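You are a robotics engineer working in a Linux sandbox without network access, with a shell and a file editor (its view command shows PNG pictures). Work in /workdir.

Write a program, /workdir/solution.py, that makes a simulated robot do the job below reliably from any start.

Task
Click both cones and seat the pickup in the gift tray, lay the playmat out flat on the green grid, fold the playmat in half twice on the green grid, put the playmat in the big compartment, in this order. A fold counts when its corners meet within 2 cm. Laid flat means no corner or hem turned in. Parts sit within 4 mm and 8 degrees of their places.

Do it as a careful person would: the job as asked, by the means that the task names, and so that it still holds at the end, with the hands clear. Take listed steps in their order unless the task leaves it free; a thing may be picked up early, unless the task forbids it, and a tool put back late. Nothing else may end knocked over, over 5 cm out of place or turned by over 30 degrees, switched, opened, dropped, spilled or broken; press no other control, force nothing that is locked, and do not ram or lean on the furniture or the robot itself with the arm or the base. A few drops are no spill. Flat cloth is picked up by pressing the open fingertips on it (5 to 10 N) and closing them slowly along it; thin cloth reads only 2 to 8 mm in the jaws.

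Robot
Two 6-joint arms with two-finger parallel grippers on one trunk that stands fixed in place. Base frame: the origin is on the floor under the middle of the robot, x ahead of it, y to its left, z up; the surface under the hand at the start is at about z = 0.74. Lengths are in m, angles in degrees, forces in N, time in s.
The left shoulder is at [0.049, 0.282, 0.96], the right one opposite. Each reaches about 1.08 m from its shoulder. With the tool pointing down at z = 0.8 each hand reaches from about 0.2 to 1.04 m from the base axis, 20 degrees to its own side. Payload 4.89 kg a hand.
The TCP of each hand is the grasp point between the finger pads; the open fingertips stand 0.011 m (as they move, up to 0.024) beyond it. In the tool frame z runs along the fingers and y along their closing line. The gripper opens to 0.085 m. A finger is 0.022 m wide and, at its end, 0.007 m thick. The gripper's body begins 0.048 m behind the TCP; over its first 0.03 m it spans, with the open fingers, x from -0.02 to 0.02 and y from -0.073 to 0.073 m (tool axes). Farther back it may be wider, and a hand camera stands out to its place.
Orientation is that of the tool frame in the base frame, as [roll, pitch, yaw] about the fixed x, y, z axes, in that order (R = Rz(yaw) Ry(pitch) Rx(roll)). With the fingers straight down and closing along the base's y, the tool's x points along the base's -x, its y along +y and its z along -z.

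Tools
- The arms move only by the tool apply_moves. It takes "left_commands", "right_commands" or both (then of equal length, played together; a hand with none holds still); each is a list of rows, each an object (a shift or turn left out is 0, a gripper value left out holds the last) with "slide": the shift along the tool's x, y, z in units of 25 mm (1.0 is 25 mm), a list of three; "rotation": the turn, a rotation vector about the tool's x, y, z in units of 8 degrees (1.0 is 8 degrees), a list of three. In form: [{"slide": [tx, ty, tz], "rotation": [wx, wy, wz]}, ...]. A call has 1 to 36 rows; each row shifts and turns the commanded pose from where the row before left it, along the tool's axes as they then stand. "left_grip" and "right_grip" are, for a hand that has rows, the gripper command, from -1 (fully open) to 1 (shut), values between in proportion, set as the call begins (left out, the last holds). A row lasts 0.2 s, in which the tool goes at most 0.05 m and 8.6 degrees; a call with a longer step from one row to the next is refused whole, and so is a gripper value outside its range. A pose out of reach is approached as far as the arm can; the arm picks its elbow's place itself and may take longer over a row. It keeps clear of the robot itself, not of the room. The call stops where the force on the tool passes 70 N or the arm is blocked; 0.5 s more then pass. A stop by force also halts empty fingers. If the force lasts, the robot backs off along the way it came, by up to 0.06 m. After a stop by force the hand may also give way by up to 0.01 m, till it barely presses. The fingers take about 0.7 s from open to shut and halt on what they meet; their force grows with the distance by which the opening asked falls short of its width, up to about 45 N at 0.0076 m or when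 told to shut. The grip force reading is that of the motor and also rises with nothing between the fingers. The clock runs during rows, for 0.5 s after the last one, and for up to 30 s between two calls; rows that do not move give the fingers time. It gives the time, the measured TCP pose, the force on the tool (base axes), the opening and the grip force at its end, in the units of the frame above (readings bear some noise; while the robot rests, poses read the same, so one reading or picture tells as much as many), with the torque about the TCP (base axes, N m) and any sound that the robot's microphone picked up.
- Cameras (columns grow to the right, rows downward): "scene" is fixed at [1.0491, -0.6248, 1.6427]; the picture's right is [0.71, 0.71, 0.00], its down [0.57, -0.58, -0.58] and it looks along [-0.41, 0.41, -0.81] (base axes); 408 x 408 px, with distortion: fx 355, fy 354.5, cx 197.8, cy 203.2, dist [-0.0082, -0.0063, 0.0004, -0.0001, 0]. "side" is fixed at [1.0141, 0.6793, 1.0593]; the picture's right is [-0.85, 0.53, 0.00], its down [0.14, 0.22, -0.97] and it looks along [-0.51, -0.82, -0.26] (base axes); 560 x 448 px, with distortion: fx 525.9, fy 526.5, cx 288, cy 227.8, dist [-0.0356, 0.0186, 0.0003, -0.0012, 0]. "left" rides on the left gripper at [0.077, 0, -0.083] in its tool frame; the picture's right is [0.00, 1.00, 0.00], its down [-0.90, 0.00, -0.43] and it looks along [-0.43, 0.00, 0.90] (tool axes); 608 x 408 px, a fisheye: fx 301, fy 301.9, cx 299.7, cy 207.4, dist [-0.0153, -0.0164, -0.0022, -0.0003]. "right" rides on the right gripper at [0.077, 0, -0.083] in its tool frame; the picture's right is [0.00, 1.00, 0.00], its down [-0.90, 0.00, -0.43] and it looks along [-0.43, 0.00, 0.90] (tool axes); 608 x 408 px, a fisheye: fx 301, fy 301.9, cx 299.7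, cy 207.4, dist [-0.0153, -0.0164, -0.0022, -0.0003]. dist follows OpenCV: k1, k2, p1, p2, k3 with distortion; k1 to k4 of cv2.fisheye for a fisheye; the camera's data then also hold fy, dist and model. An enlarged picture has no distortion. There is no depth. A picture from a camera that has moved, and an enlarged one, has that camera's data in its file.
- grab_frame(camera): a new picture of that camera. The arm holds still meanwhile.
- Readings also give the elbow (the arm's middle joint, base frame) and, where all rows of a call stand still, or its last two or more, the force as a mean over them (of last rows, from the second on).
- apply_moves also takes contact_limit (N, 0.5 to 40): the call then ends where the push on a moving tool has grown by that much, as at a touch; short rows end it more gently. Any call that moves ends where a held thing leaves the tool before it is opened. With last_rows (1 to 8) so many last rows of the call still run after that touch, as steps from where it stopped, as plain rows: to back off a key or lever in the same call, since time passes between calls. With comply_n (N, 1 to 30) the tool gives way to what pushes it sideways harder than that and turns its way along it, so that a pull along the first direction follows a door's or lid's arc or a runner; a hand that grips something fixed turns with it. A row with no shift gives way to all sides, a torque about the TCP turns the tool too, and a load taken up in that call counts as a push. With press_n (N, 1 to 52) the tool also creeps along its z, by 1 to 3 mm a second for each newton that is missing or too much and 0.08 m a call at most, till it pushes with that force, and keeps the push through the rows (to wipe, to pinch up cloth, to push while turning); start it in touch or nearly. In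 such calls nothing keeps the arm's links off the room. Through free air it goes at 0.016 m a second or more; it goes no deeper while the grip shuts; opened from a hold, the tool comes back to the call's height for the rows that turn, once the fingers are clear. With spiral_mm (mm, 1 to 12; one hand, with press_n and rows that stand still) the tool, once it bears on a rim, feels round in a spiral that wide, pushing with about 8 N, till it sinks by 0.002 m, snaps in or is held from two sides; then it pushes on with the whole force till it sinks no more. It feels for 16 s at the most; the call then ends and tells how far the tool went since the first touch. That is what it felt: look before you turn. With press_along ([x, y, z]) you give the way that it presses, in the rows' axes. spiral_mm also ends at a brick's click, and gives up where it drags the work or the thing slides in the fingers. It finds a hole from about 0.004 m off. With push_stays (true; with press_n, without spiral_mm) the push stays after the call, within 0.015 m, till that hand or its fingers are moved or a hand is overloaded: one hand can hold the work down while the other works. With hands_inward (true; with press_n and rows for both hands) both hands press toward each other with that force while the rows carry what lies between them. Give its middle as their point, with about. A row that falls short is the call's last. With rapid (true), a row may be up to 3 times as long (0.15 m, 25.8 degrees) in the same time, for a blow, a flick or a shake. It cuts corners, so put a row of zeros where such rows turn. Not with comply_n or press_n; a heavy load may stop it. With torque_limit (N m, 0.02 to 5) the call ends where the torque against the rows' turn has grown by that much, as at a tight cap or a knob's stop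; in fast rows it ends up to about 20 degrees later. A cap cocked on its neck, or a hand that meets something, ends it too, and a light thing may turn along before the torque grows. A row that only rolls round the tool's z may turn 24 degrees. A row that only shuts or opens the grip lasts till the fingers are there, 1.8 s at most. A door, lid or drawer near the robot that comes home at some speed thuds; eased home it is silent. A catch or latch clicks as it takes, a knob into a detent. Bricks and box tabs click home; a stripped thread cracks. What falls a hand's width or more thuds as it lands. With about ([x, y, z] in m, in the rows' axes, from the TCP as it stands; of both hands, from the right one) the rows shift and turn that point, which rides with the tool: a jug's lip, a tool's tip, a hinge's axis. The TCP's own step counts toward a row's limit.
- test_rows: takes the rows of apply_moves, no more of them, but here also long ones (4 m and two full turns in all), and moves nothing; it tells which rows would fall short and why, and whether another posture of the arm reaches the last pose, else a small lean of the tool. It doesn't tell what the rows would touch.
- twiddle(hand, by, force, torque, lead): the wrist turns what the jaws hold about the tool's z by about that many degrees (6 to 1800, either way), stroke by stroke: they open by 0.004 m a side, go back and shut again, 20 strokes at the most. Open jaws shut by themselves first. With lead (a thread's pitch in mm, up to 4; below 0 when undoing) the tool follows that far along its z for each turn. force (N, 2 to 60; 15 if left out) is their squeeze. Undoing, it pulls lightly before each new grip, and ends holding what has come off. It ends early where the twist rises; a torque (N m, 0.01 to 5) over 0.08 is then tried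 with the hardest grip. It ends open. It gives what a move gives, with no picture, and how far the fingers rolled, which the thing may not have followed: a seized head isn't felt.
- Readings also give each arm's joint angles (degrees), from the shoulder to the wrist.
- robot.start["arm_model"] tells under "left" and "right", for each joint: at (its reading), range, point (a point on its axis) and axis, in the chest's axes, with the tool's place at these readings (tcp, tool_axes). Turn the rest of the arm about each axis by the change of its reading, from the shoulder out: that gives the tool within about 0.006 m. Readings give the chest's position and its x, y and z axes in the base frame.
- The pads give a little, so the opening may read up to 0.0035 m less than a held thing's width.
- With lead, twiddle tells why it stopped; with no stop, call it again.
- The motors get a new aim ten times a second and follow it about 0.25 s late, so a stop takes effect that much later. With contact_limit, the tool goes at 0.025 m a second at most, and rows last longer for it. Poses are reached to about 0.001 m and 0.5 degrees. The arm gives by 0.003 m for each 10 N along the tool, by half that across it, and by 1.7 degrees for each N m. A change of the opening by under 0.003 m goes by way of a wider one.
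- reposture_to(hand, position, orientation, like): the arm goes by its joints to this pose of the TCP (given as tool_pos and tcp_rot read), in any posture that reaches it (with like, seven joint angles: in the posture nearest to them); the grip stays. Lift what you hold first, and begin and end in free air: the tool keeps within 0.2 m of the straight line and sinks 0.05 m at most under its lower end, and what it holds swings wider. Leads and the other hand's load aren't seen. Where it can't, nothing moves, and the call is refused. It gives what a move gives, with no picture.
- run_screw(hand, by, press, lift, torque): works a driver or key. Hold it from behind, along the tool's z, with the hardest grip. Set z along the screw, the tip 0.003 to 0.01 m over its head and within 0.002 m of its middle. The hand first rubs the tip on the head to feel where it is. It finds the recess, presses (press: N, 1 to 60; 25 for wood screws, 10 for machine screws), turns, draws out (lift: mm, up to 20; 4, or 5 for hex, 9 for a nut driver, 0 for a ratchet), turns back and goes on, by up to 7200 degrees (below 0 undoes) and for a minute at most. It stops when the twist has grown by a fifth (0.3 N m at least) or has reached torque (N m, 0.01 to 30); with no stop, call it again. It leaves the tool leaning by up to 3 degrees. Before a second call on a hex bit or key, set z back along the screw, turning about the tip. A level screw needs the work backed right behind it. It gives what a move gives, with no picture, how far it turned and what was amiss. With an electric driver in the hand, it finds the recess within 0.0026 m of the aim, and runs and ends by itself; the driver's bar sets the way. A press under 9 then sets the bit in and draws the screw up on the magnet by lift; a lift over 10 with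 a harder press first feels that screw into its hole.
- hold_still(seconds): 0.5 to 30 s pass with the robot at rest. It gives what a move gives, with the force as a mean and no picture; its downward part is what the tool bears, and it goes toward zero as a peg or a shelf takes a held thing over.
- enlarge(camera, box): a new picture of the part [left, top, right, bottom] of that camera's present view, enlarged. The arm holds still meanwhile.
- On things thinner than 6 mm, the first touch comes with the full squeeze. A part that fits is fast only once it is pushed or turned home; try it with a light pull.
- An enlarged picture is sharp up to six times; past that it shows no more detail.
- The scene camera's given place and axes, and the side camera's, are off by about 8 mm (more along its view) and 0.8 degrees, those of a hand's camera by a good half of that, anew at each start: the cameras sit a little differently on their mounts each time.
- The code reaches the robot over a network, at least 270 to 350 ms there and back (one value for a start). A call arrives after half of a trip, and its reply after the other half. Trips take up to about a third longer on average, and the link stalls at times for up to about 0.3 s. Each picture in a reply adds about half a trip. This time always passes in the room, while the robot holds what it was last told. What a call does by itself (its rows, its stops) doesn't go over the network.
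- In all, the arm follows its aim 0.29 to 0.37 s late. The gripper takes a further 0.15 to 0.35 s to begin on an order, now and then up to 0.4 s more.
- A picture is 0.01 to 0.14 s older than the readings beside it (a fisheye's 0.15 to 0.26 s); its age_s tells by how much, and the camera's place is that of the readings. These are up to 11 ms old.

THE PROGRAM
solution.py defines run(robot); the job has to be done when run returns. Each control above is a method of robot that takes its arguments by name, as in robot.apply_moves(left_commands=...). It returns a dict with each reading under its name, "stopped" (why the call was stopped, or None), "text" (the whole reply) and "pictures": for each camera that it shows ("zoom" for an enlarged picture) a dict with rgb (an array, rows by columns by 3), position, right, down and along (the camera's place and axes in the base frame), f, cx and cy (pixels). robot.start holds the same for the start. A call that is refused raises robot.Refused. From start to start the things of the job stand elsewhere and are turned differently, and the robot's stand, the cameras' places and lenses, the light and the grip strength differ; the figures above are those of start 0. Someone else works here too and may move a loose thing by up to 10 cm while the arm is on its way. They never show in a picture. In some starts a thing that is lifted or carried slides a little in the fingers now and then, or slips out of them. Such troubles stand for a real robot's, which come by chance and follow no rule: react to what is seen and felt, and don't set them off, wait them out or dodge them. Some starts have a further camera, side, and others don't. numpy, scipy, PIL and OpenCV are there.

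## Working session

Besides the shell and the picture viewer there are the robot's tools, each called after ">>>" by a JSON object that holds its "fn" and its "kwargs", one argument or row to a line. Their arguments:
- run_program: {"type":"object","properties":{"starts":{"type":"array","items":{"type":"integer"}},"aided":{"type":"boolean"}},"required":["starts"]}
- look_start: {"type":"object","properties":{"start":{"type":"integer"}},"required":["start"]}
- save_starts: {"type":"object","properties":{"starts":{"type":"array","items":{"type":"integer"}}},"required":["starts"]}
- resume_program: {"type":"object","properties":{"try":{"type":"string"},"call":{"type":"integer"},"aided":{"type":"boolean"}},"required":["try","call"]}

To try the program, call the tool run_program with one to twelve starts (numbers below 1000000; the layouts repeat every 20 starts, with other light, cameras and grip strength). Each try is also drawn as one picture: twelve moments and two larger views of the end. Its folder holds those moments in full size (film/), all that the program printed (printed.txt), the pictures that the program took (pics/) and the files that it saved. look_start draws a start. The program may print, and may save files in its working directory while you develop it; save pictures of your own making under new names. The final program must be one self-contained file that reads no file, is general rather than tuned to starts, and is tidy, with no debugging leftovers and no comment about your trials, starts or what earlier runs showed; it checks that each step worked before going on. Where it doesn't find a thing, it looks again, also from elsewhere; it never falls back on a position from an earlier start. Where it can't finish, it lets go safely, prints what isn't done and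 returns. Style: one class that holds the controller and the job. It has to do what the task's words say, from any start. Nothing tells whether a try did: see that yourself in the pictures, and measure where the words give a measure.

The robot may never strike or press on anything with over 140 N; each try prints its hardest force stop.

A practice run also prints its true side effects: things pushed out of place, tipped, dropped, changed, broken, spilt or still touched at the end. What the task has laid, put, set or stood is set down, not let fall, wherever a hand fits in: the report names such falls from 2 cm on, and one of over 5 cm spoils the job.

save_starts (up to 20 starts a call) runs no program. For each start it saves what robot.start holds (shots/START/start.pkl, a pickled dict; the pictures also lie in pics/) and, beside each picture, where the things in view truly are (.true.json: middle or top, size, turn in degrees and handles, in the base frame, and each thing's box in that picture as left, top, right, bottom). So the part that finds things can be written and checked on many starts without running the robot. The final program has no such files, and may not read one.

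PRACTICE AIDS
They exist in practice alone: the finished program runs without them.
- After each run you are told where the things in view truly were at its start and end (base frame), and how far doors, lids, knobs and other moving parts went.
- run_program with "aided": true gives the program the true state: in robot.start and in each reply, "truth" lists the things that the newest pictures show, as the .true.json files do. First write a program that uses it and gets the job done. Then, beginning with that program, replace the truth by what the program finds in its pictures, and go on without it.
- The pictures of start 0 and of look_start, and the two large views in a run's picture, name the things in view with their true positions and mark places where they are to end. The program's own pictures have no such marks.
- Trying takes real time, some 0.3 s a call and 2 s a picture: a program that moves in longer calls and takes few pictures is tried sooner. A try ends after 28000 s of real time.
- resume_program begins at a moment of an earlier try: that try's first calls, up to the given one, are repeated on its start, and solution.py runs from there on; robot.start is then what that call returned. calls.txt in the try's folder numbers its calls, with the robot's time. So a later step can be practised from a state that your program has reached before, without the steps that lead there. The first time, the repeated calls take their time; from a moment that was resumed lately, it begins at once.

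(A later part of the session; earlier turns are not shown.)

>>> {"fn": "run_program", "kwargs": {
  "starts": [20,22,23,24,26,27,28,29,33,36,38,39],
  "aided": true
}}

```text
start 20: the program ran to its end; ended at 328 s after 161 calls; force stops 0; side effects: none; picture: runs/039_start20/film.png
truly, at the start (base frame, m): gift tray middle [0.636, -0.456, 0.76], turned -161.0 degrees; mini pickup middle [0.458, 0.245, 0.753], turned -110.0 degrees; traffic cone middle [0.635, -0.048, 0.76], turned 138.0 degrees; traffic cone middle [0.498, 0.142, 0.76], turned -6.0 degrees; playmat middle [0.842, 0.239, 0.76], its own corners [[0.79, 0.345, 0.745], [0.774, 0.167, 0.746], [0.895, 0.133, 0.778], [0.919, 0.321, 0.745]], 29% lying open; green grid top [0.6, -0.09, 0.74], turned 90.0 degrees; big compartment top [0.648, -0.492, 0.744], turned -161.0 degrees; toy tray middle [0.559, 0.29, 0.746], turned -81.0 degrees; mat tray middle [0.841, 0.243, 0.757], turned -101.0 degrees; red plug middle [0.545, 0.483, 0.746], turned 0.0 degrees
truly, at the end (base frame, m): gift tray middle [0.635, -0.521, 0.76], turned -161.0 degrees; mini pickup middle [0.599, -0.415, 0.775], turned -161.0 degrees; traffic cone middle [0.525, -0.439, 0.79], turned 137.0 degrees; traffic cone middle [0.672, -0.388, 0.79], turned -8.0 degrees; playmat middle [0.565, -0.109, 0.743], its own corners [[0.727, -0.002, 0.741], [0.385, -0.004, 0.741], [0.398, -0.261, 0.741], [0.745, -0.227, 0.752]], 85% lying open; green grid top [0.6, -0.09, 0.74], turned 90.0 degrees; big compartment top [0.648, -0.558, 0.744], turned -161.0 degrees; toy tray middle [0.559, 0.29, 0.746], turned -81.0 degrees
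truly, parts that move: supply switch turns from -12 (shut) to 12 (open) degrees: -12 at the start, -12 to -12 on the way, -12 at the end

start 22: the program ran to its end; ended at 336 s after 158 calls; force stops 0; side effects: none; picture: runs/039_start22/film.png
truly, at the start (base frame, m): gift tray middle [0.624, -0.431, 0.76], turned -109.0 degrees; mini pickup middle [0.47, 0.164, 0.753], turned -56.0 degrees; traffic cone middle [0.464, 0.362, 0.76], turned -154.0 degrees; traffic cone middle [0.427, -0.098, 0.76], turned -95.0 degrees; playmat middle [0.832, 0.215, 0.76], its own corners [[0.763, 0.311, 0.745], [0.777, 0.132, 0.746], [0.902, 0.119, 0.778], [0.894, 0.308, 0.745]], 29% lying open; green grid top [0.6, -0.09, 0.74], turned 90.0 degrees; big compartment top [0.661, -0.444, 0.744], turned -109.0 degrees; toy tray middle [0.565, 0.162, 0.746], turned -90.0 degrees; mat tray middle [0.831, 0.218, 0.757], turned -91.0 degrees
truly, at the end (base frame, m): gift tray middle [0.625, -0.498, 0.76], turned -109.0 degrees; mini pickup middle [0.518, -0.461, 0.775], turned -109.0 degrees; traffic cone middle [0.492, -0.536, 0.79], turned -154.0 degrees; traffic cone middle [0.542, -0.388, 0.79], turned -95.0 degrees; playmat middle [0.618, -0.142, 0.744], its own corners [[0.76, 0.006, 0.741], [0.436, -0.043, 0.751], [0.492, -0.324, 0.744], [0.764, -0.24, 0.744]], 84% lying open; green grid top [0.6, -0.09, 0.74], turned 90.0 degrees; big compartment top [0.662, -0.511, 0.744], turned -109.0 degrees; toy tray middle [0.565, 0.162, 0.746], turned -90.0 degrees
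truly, parts that move: supply switch turns from -12 (shut) to 12 (open) degrees: -12 at the start, -12 to -12 on the way, -12 at the end

start 23: the program ran to its end; ended at 483 s after 236 calls; force stops 0; side effects: none; picture: runs/039_start23/film.png
truly, at the start (base frame, m): gift tray middle [0.718, -0.3, 0.76], turned 165.0 degrees; mini pickup middle [0.546, 0.255, 0.753], turned -139.0 degrees; traffic cone middle [0.531, -0.047, 0.76], turned 118.0 degrees; traffic cone middle [0.669, 0.029, 0.76], turned -146.0 degrees; playmat middle [0.834, 0.337, 0.76], its own corners [[0.755, 0.424, 0.745], [0.788, 0.248, 0.746], [0.914, 0.249, 0.778], [0.885, 0.436, 0.745]], 29% lying open; green grid top [0.7, 0.01, 0.74], turned 90.0 degrees; big compartment top [0.708, -0.337, 0.744], turned 165.0 degrees; toy tray middle [0.642, 0.395, 0.746], turned -89.0 degrees
truly, at the end (base frame, m): gift tray middle [0.719, -0.298, 0.76], turned 164.0 degrees; mini pickup middle [0.751, -0.188, 0.775], turned 164.0 degrees; traffic cone middle [0.825, -0.209, 0.79], turned 117.0 degrees; traffic cone middle [0.675, -0.168, 0.79], turned -148.0 degrees; playmat middle [0.721, -0.315, 0.763], its own corners [[0.703, -0.217, 0.763], [0.722, -0.392, 0.745], [0.723, -0.433, 0.745], [0.793, -0.212, 0.778]], 27% lying open; green grid top [0.7, 0.01, 0.74], turned 90.0 degrees; big compartment top [0.709, -0.335, 0.744], turned 164.0 degrees; yellow plug middle [0.545, 0.577, 0.746], turned 0.0 degrees; black plug middle [0.595, 0.625, 0.746], turned 0.0 degrees; red plug middle [0.645, 0.582, 0.746], turned 0.0 degrees; toy tray middle [0.642, 0.395, 0.746], turned -89.0 degrees; green plug middle [0.695, 0.607, 0.746], turned 0.0 degrees
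truly, parts that move: supply switch turns from -12 (shut) to 12 (open) degrees: -12 at the start, -12 to -12 on the way, -12 at the end

start 24: the program ran to its end; ended at 419 s after 208 calls; force stops 0; side effects: none; picture: runs/039_start24/film.png
truly, at the start (base frame, m): gift tray middle [0.599, -0.481, 0.76], turned -149.0 degrees; mini pickup middle [0.625, 0.15, 0.753], turned -100.0 degrees; traffic cone middle [0.472, 0.492, 0.76], turned 62.0 degrees; traffic cone middle [0.623, 0.017, 0.76], turned -91.0 degrees; playmat middle [0.78, 0.327, 0.76], its own corners [[0.709, 0.421, 0.745], [0.726, 0.243, 0.746], [0.852, 0.232, 0.778], [0.84, 0.421, 0.745]], 29% lying open; green grid top [0.6, 0.01, 0.74], turned 90.0 degrees; big compartment top [0.619, -0.514, 0.744], turned -149.0 degrees; mat tray middle [0.779, 0.33, 0.757], turned -90.0 degrees; toy tray middle [0.507, 0.379, 0.746], turned -70.0 degrees; supply switch middle [0.741, 0.67, 0.815], turned to -12.0 degrees (shut -12.0, open 12.0); red plug middle [0.545, 0.582, 0.746], turned 0.0 degrees; green plug middle [0.595, 0.607, 0.746], turned 0.0 degrees; yellow plug middle [0.445, 0.577, 0.746], turned 0.0 degrees; black plug middle [0.495, 0.625, 0.746], turned 0.0 degrees
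truly, at the end (base frame, m): gift tray middle [0.599, -0.482, 0.76], turned -149.0 degrees; mini pickup middle [0.54, -0.385, 0.775], turned -149.0 degrees; traffic cone middle [0.473, -0.424, 0.79], turned 135.0 degrees; traffic cone middle [0.606, -0.344, 0.79], turned -23.0 degrees; playmat middle [0.632, -0.521, 0.757], its own corners [[0.738, -0.571, 0.751], [0.685, -0.554, 0.745], [0.718, -0.577, 0.748], [0.721, -0.544, 0.747]], 24% lying open; green grid top [0.6, 0.01, 0.74], turned 90.0 degrees; big compartment top [0.618, -0.515, 0.744], turned -149.0 degrees; yellow plug middle [0.445, 0.577, 0.746], turned 0.0 degrees; black plug middle [0.495, 0.625, 0.746], turned 0.0 degrees; red plug middle [0.545, 0.582, 0.746], turned 0.0 degrees; toy tray middle [0.507, 0.379, 0.746], turned -70.0 degrees; green plug middle [0.595, 0.607, 0.746], turned 0.0 degrees; supply switch middle [0.741, 0.67, 0.815], turned to -12.0 degrees (shut -12.0, open 12.0)
truly, parts that move: supply switch turns from -12 (shut) to 12 (open) degrees: -12 at the start, -12 to -12 on the way, -12 at the end

start 26: the program ran to its end; ended at 458 s after 225 calls; force stops 0; side effects: none; picture: runs/039_start26/film.png
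truly, at the start (base frame, m): gift tray middle [0.682, -0.251, 0.76], turned -31.0 degrees; mini pickup middle [0.471, 0.204, 0.753], turned -97.0 degrees; traffic cone middle [0.629, -0.016, 0.76], turned -57.0 degrees; traffic cone middle [0.513, 0.023, 0.76], turned 76.0 degrees; playmat middle [0.857, 0.272, 0.76], its own corners [[0.796, 0.373, 0.745], [0.795, 0.194, 0.746], [0.919, 0.17, 0.778], [0.926, 0.36, 0.745]], 29% lying open; green grid top [0.65, -0.04, 0.74], turned 90.0 degrees; big compartment top [0.702, -0.218, 0.744], turned -31.0 degrees; toy tray middle [0.601, 0.331, 0.746], turned -78.0 degrees; mat tray middle [0.856, 0.275, 0.757], turned -96.0 degrees; red plug middle [0.595, 0.532, 0.746], turned 0.0 degrees; yellow plug middle [0.495, 0.527, 0.746], turned 0.0 degrees; green plug middle [0.645, 0.557, 0.746], turned 0.0 degrees; black plug middle [0.545, 0.575, 0.746], turned 0.0 degrees
truly, at the end (base frame, m): gift tray middle [0.684, -0.25, 0.76], turned -31.0 degrees; mini pickup middle [0.624, -0.347, 0.775], turned -31.0 degrees; traffic cone middle [0.558, -0.307, 0.79], turned -58.0 degrees; traffic cone middle [0.691, -0.388, 0.79], turned 75.0 degrees; playmat middle [0.711, -0.164, 0.761], its own corners [[0.626, -0.06, 0.741], [0.697, -0.278, 0.745], [0.727, -0.291, 0.746], [0.795, -0.105, 0.741]], 30% lying open; green grid top [0.65, -0.04, 0.74], turned 90.0 degrees; big compartment top [0.704, -0.217, 0.744], turned -31.0 degrees; yellow plug middle [0.495, 0.527, 0.746], turned 0.0 degrees; black plug middle [0.545, 0.575, 0.746], turned 0.0 degrees; red plug middle [0.595, 0.532, 0.746], turned 0.0 degrees; green plug middle [0.645, 0.557, 0.746], turned 0.0 degrees; toy tray middle [0.601, 0.331, 0.746],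 turned -78.0 degrees; supply switch middle [0.791, 0.62, 0.815], turned to -12.0 degrees (shut -12.0, open 12.0)
truly, parts that move: supply switch turns from -12 (shut) to 12 (open) degrees: -12 at the start, -12 to -12 on the way, -12 at the end

start 27: the program ran to its end; ended at 467 s after 225 calls; force stops 0; side effects: none; picture: runs/039_start27/film.png
truly, at the start (base frame, m): gift tray middle [0.651, -0.385, 0.76], turned 20.0 degrees; mini pickup middle [0.582, -0.022, 0.753], turned -90.0 degrees; traffic cone middle [0.669, -0.146, 0.76], turned -173.0 degrees; traffic cone middle [0.611, -0.144, 0.76], turned -142.0 degrees; playmat middle [0.863, 0.142, 0.76], its own corners [[0.829, 0.255, 0.745], [0.784, 0.082, 0.746], [0.898, 0.028, 0.778], [0.952, 0.21, 0.745]], 29% lying open; green grid top [0.65, -0.14, 0.74], turned 90.0 degrees; big compartment top [0.638, -0.349, 0.744], turned 20.0 degrees; toy tray middle [0.64, 0.241, 0.746], turned -86.0 degrees; red plug middle [0.595, 0.433, 0.746], turned 0.0 degrees; mat tray middle [0.863, 0.145, 0.757], turned -110.0 degrees; green plug middle [0.645, 0.458, 0.746], turned 0.0 degrees; yellow plug middle [0.495, 0.428, 0.746], turned 0.0 degrees; black plug middle [0.545, 0.475, 0.746], turned 0.0 degrees; supply switch middle [0.79, 0.52, 0.815], turned to -12.0 degrees (shut -12.0, open 12.0)
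truly, at the end (base frame, m): gift tray middle [0.649, -0.384, 0.76], turned 20.0 degrees; mini pickup middle [0.668, -0.376, 0.757], turned -2.0 degrees; traffic cone middle [0.616, -0.518, 0.79], turned -171.0 degrees; traffic cone middle [0.762, -0.464, 0.79], turned -142.0 degrees; playmat middle [0.644, -0.362, 0.763], its own corners [[0.711, -0.464, 0.781], [0.728, -0.426, 0.745], [0.717, -0.42, 0.745], [0.685, -0.377, 0.77]], 26% lying open; green grid top [0.65, -0.14, 0.74], turned 90.0 degrees; big compartment top [0.636, -0.348, 0.744], turned 20.0 degrees; yellow plug middle [0.495, 0.428, 0.746], turned 0.0 degrees; black plug middle [0.545, 0.475, 0.746], turned 0.0 degrees; red plug middle [0.595, 0.433, 0.746], turned 0.0 degrees; green plug middle [0.645, 0.458, 0.746], turned 0.0 degrees; supply switch middle [0.79, 0.52, 0.815], turned to -12.0 degrees (shut -12.0, open 12.0); toy tray middle [0.64, 0.241, 0.746], turned -86.0 degrees
truly, parts that move: supply switch turns from -12 (shut) to 12 (open) degrees: -12 at the start, -12 to -12 on the way, -12 at the end

start 28: the program ran to its end; ended at 313 s after 160 calls; force stops 0; side effects: none; picture: runs/039_start28/film.png
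truly, at the start (base frame, m): gift tray middle [0.597, -0.21, 0.76], turned -105.0 degrees; mini pickup middle [0.534, 0.012, 0.753], turned 41.0 degrees; traffic cone middle [0.488, 0.31, 0.76], turned -104.0 degrees; traffic cone middle [0.542, 0.101, 0.76], turned 13.0 degrees; playmat middle [0.819, 0.234, 0.76], its own corners [[0.737, 0.319, 0.745], [0.777, 0.145, 0.746], [0.902, 0.149, 0.778], [0.867, 0.335, 0.745]], 29% lying open; green grid top [0.6, -0.09, 0.74], turned 90.0 degrees; big compartment top [0.634, -0.22, 0.744], turned -105.0 degrees; supply switch middle [0.74, 0.57, 0.815], turned to -12.0 degrees (shut -12.0, open 12.0); green plug middle [0.595, 0.508, 0.746], turned 0.0 degrees; red plug middle [0.545, 0.483, 0.746], turned 0.0 degrees; toy tray middle [0.593, 0.247, 0.746], turned -90.0 degrees; black plug middle [0.495, 0.525, 0.746], turned 0.0 degrees; mat tray middle [0.818, 0.237, 0.757], turned -83.0 degrees; yellow plug middle [0.445, 0.478, 0.746], turned 0.0 degrees
truly, at the end (base frame, m): gift tray middle [0.596, -0.491, 0.76], turned -105.0 degrees; mini pickup middle [0.487, -0.463, 0.775], turned -105.0 degrees; traffic cone middle [0.466, -0.537, 0.79], turned -104.0 degrees; traffic cone middle [0.506, -0.387, 0.79], turned 3.0 degrees; playmat middle [0.58, -0.098, 0.745], its own corners [[0.769, -0.009, 0.745], [0.45, 0.015, 0.762], [0.394, -0.219, 0.75], [0.749, -0.218, 0.742]], 80% lying open; green grid top [0.6, -0.09, 0.74], turned 90.0 degrees; big compartment top [0.633, -0.501, 0.744], turned -105.0 degrees; toy tray middle [0.593, 0.247, 0.746], turned -90.0 degrees
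truly, parts that move: supply switch turns from -12 (shut) to 12 (open) degrees: -12 at the start, -12 to -12 on the way, -12 at the end

start 29: the program ran to its end; ended at 406 s after 187 calls; force stops 0; side effects: none; picture: runs/039_start29/film.png
truly, at the start (base frame, m): gift tray middle [0.599, -0.516, 0.76], turned -143.0 degrees; mini pickup middle [0.507, 0.151, 0.753], turned 2.0 degrees; traffic cone middle [0.423, -0.006, 0.76], turned -140.0 degrees; traffic cone middle [0.424, 0.362, 0.76], turned -148.0 degrees; playmat middle [0.782, 0.261, 0.76], its own corners [[0.674, 0.309, 0.745], [0.775, 0.162, 0.746], [0.89, 0.212, 0.778], [0.789, 0.372, 0.745]], 29% lying open; green grid top [0.55, -0.04, 0.74], turned 90.0 degrees; big compartment top [0.622, -0.546, 0.744], turned -143.0 degrees; toy tray middle [0.524, 0.281, 0.746], turned -99.0 degrees; mat tray middle [0.779, 0.263, 0.757], turned -61.0 degrees; red plug middle [0.495, 0.532, 0.746], turned 0.0 degrees; green plug middle [0.545, 0.557, 0.746], turned 0.0 degrees; yellow plug middle [0.395, 0.527, 0.746], turned 0.0 degrees; supply switch middle [0.691, 0.62, 0.815], turned to -12.0 degrees (shut -12.0, open 12.0)
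truly, at the end (base frame, m): gift tray middle [0.599, -0.516, 0.76], turned -143.0 degrees; mini pickup middle [0.53, -0.427, 0.775], turned -143.0 degrees; traffic cone middle [0.592, -0.378, 0.79], turned -138.0 degrees; traffic cone middle [0.468, -0.472, 0.79], turned -147.0 degrees; playmat middle [0.618, -0.492, 0.769], its own corners [[0.703, -0.627, 0.755], [0.664, -0.361, 0.753], [0.521, -0.36, 0.776], [0.696, -0.567, 0.746]], 35% lying open; green grid top [0.55, -0.04, 0.74], turned 90.0 degrees; big compartment top [0.622, -0.547, 0.744], turned -143.0 degrees; yellow plug middle [0.395, 0.527, 0.746], turned 0.0 degrees; black plug middle [0.445, 0.575, 0.746], turned 0.0 degrees; red plug middle [0.495, 0.532, 0.746], turned 0.0 degrees; green plug middle [0.545, 0.557, 0.746], turned 0.0 degrees; supply switch middle [0.691, 0.62, 0.815], turned to -12.0 degrees (shut -12.0, open 12.0); toy tray middle [0.524, 0.277, 0.746], turned -99.0 degrees
truly, parts that move: supply switch turns from -12 (shut) to 12 (open) degrees: -12 at the start, -12 to -12 on the way, -12 at the end

start 33: the program ran to its end; ended at 680 s after 294 calls; force stops 1, the hardest at 70 N; side effects: none; picture: runs/039_start33/film.png
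truly, at the start (base frame, m): gift tray middle [0.678, -0.476, 0.76], turned -108.0 degrees; mini pickup middle [0.532, 0.322, 0.753], turned -39.0 degrees; traffic cone middle [0.452, -0.113, 0.76], turned 28.0 degrees; traffic cone middle [0.642, -0.023, 0.76], turned 37.0 degrees; playmat middle [0.749, 0.145, 0.76], its own corners [[0.692, 0.248, 0.745], [0.683, 0.07, 0.746], [0.805, 0.04, 0.778], [0.822, 0.229, 0.745]], 28% lying open; green grid top [0.6, -0.14, 0.74], turned 90.0 degrees; big compartment top [0.715, -0.488, 0.744], turned -108.0 degrees; mat tray middle [0.748, 0.148, 0.757], turned -99.0 degrees; toy tray middle [0.544, 0.162, 0.746], turned -87.0 degrees; supply switch middle [0.741, 0.52, 0.815], turned to -12.0 degrees (shut -12.0, open 12.0); red plug middle [0.545, 0.432, 0.746], turned 0.0 degrees; green plug middle [0.595, 0.457, 0.746], turned 0.0 degrees; yellow plug middle [0.445, 0.427, 0.746], turned 0.0 degrees; black plug middle [0.495, 0.475, 0.746], turned 0.0 degrees
truly, at the end (base frame, m): gift tray middle [0.679, -0.478, 0.76], turned -108.0 degrees; mini pickup middle [0.534, 0.342, 0.753], turned -4.0 degrees; traffic cone middle [0.594, -0.369, 0.79], turned 28.0 degrees; traffic cone middle [0.546, -0.518, 0.79], turned 55.0 degrees; playmat middle [0.718, -0.483, 0.753], its own corners [[0.759, -0.588, 0.752], [0.737, -0.589, 0.745], [0.758, -0.574, 0.745], [0.719, -0.556, 0.745]], 27% lying open; green grid top [0.6, -0.14, 0.74], turned 90.0 degrees; big compartment top [0.715, -0.49, 0.744], turned -108.0 degrees; yellow plug middle [0.445, 0.427, 0.746], turned 0.0 degrees; black plug middle [0.495, 0.475, 0.746], turned 0.0 degrees; red plug middle [0.545, 0.432, 0.746], turned 0.0 degrees; green plug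 middle [0.595, 0.457, 0.746], turned 0.0 degrees; supply switch middle [0.741, 0.52, 0.815], turned to -12.0 degrees (shut -12.0, open 12.0)
truly, parts that move: supply switch turns from -12 (shut) to 12 (open) degrees: -12 at the start, -12 to -12 on the way, -12 at the end

start 36: the program ran to its end; ended at 382 s after 179 calls; force stops 0; side effects: none; picture: runs/039_start36/film.png
truly, at the start (base frame, m): gift tray middle [0.657, -0.196, 0.76], turned -171.0 degrees; mini pickup middle [0.496, 0.271, 0.753], turned -15.0 degrees; traffic cone middle [0.673, 0.199, 0.76], turned 109.0 degrees; traffic cone middle [0.483, -0.048, 0.76], turned 108.0 degrees; playmat middle [0.888, 0.286, 0.76], its own corners [[0.792, 0.355, 0.745], [0.861, 0.19, 0.746], [0.984, 0.216, 0.778], [0.918, 0.393, 0.745]], 29% lying open; green grid top [0.65, 0.01, 0.74], turned 90.0 degrees; big compartment top [0.663, -0.234, 0.744], turned -171.0 degrees; toy tray middle [0.628, 0.345, 0.746], turned -81.0 degrees; yellow plug middle [0.495, 0.577, 0.746], turned 0.0 degrees; red plug middle [0.595, 0.582, 0.746], turned 0.0 degrees; black plug middle [0.545, 0.625, 0.746], turned 0.0 degrees; green plug middle [0.645, 0.607, 0.746], turned 0.0 degrees
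truly, at the end (base frame, m): gift tray middle [0.658, -0.197, 0.76], turned -171.0 degrees; mini pickup middle [0.64, -0.086, 0.775], turned -171.0 degrees; traffic cone middle [0.563, -0.096, 0.79], turned 118.0 degrees; traffic cone middle [0.717, -0.072, 0.79], turned 108.0 degrees; playmat middle [0.673, -0.224, 0.757], its own corners [[0.726, -0.311, 0.745], [0.685, -0.134, 0.745], [0.635, -0.151, 0.745], [0.731, -0.253, 0.745]], 28% lying open; green grid top [0.65, 0.01, 0.74], turned 90.0 degrees; big compartment top [0.664, -0.235, 0.744], turned -171.0 degrees; yellow plug middle [0.495, 0.577, 0.746], turned 0.0 degrees; black plug middle [0.545, 0.625, 0.746], turned 0.0 degrees; red plug middle [0.595, 0.582, 0.746], turned 0.0 degrees; green plug middle [0.645, 0.607, 0.746], turned 0.0 degrees; toy tray middle [0.628, 0.345, 0.746], turned -81.0 degrees
truly, parts that move: supply switch turns from -12 (shut) to 12 (open) degrees: -12 at the start, -12 to -12 on the way, -12 at the end

start 38: the program ran to its end; ended at 301 s after 148 calls; force stops 1, the hardest at 70 N; side effects: none; picture: runs/039_start38/film.png
truly, at the start (base frame, m): gift tray middle [0.571, -0.51, 0.76], turned -77.0 degrees; mini pickup middle [0.542, -0.018, 0.753], turned -29.0 degrees; traffic cone middle [0.418, -0.051, 0.76], turned -96.0 degrees; traffic cone middle [0.475, 0.314, 0.764], turned -24.0 degrees; playmat middle [0.719, 0.188, 0.76], its own corners [[0.628, 0.263, 0.745], [0.687, 0.094, 0.746], [0.811, 0.113, 0.778], [0.755, 0.294, 0.745]], 29% lying open; green grid top [0.55, -0.09, 0.74], turned 90.0 degrees; big compartment top [0.608, -0.501, 0.744], turned -77.0 degrees; mat tray middle [0.717, 0.191, 0.757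], turned -76.0 degrees; toy tray middle [0.498, 0.282, 0.746], turned -74.0 degrees; red plug middle [0.495, 0.483, 0.746], turned 0.0 degrees; green plug middle [0.545, 0.508, 0.746], turned 0.0 degrees; supply switch middle [0.69, 0.57, 0.815], turned to -12.0 degrees (shut -12.0, open 12.0)
truly, at the end (base frame, m): gift tray middle [0.571, -0.509, 0.76], turned -77.0 degrees; mini pickup middle [0.461, -0.535, 0.775], turned -77.0 degrees; traffic cone middle [0.478, -0.611, 0.79], turned -97.0 degrees; traffic cone middle [0.442, -0.459, 0.79], turned 19.0 degrees; playmat middle [0.491, -0.124, 0.744], its own corners [[0.646, -0.296, 0.751], [0.608, 0.045, 0.757], [0.368, 0.053, 0.741], [0.372, -0.292, 0.742]], 85% lying open; green grid top [0.55, -0.09, 0.74], turned 90.0 degrees; big compartment top [0.609, -0.5, 0.744], turned -77.0 degrees; toy tray middle [0.498, 0.282, 0.746], turned -74.0 degrees; mat tray middle [0.717, 0.191, 0.757], turned -76.0 degrees
truly, parts that move: supply switch turns from -12 (shut) to 12 (open) degrees: -12 at the start, -12 to -12 on the way, -12 at the end

start 39: the program ran to its end; ended at 381 s after 187 calls; force stops 0; side effects: none; picture: runs/039_start39/film.png
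truly, at the start (base frame, m): gift tray middle [0.73, -0.484, 0.76], turned -173.0 degrees; mini pickup middle [0.669, 0.293, 0.757], turned -95.0 degrees; traffic cone middle [0.67, 0.211, 0.764], turned -77.0 degrees; traffic cone middle [0.578, 0.064, 0.76], turned -94.0 degrees; playmat middle [0.887, 0.205, 0.76], its own corners [[0.864, 0.321, 0.745], [0.802, 0.153, 0.746], [0.91, 0.089, 0.778], [0.981, 0.264, 0.745]], 29% lying open; green grid top [0.7, -0.09, 0.74], turned 90.0 degrees; big compartment top [0.734, -0.523, 0.744], turned -173.0 degrees; toy tray middle [0.673, 0.295, 0.746], turned -80.0 degrees
truly, at the end (base frame, m): gift tray middle [0.729, -0.485, 0.76], turned -173.0 degrees; mini pickup middle [0.715, -0.372, 0.775], turned -173.0 degrees; traffic cone middle [0.638, -0.381, 0.79], turned -77.0 degrees; traffic cone middle [0.793, -0.362, 0.79], turned -94.0 degrees; playmat middle [0.736, -0.11, 0.746], its own corners [[0.78, -0.001, 0.741], [0.645, 0.049, 0.76], [0.549, -0.207, 0.742], [0.826, -0.261, 0.745]], 67% lying open; green grid top [0.7, -0.09, 0.74], turned 90.0 degrees; big compartment top [0.734, -0.523, 0.744], turned -173.0 degrees; toy tray middle [0.673, 0.295, 0.746], turned -80.0 degrees; mat tray middle [0.885, 0.204, 0.757], turned -115.0 degrees
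truly, parts that move: supply switch turns from -12 (shut) to 12 (open) degrees: -12 at the start, -12 to -12 on the way, -12 at the end
```

```bash
cd /workdir; ls runs | tail -15; wc -l src/*.py dev/e33.py dev/tail.py
```

```text
038_start36
038_start38
038_start39
039_start20
039_start22
039_start23
039_start24
039_start26
039_start27
039_start28
039_start29
039_start33
039_start36
039_start38
039_start39
  322 src/a_head.py
  242 src/b_motion.py
  199 src/c_survey.py
  383 src/d_parts.py
   96 src/e_matview.py
  397 src/f_mat.py
   45 dev/e33.py
  185 dev/tail.py
 1869 total
```

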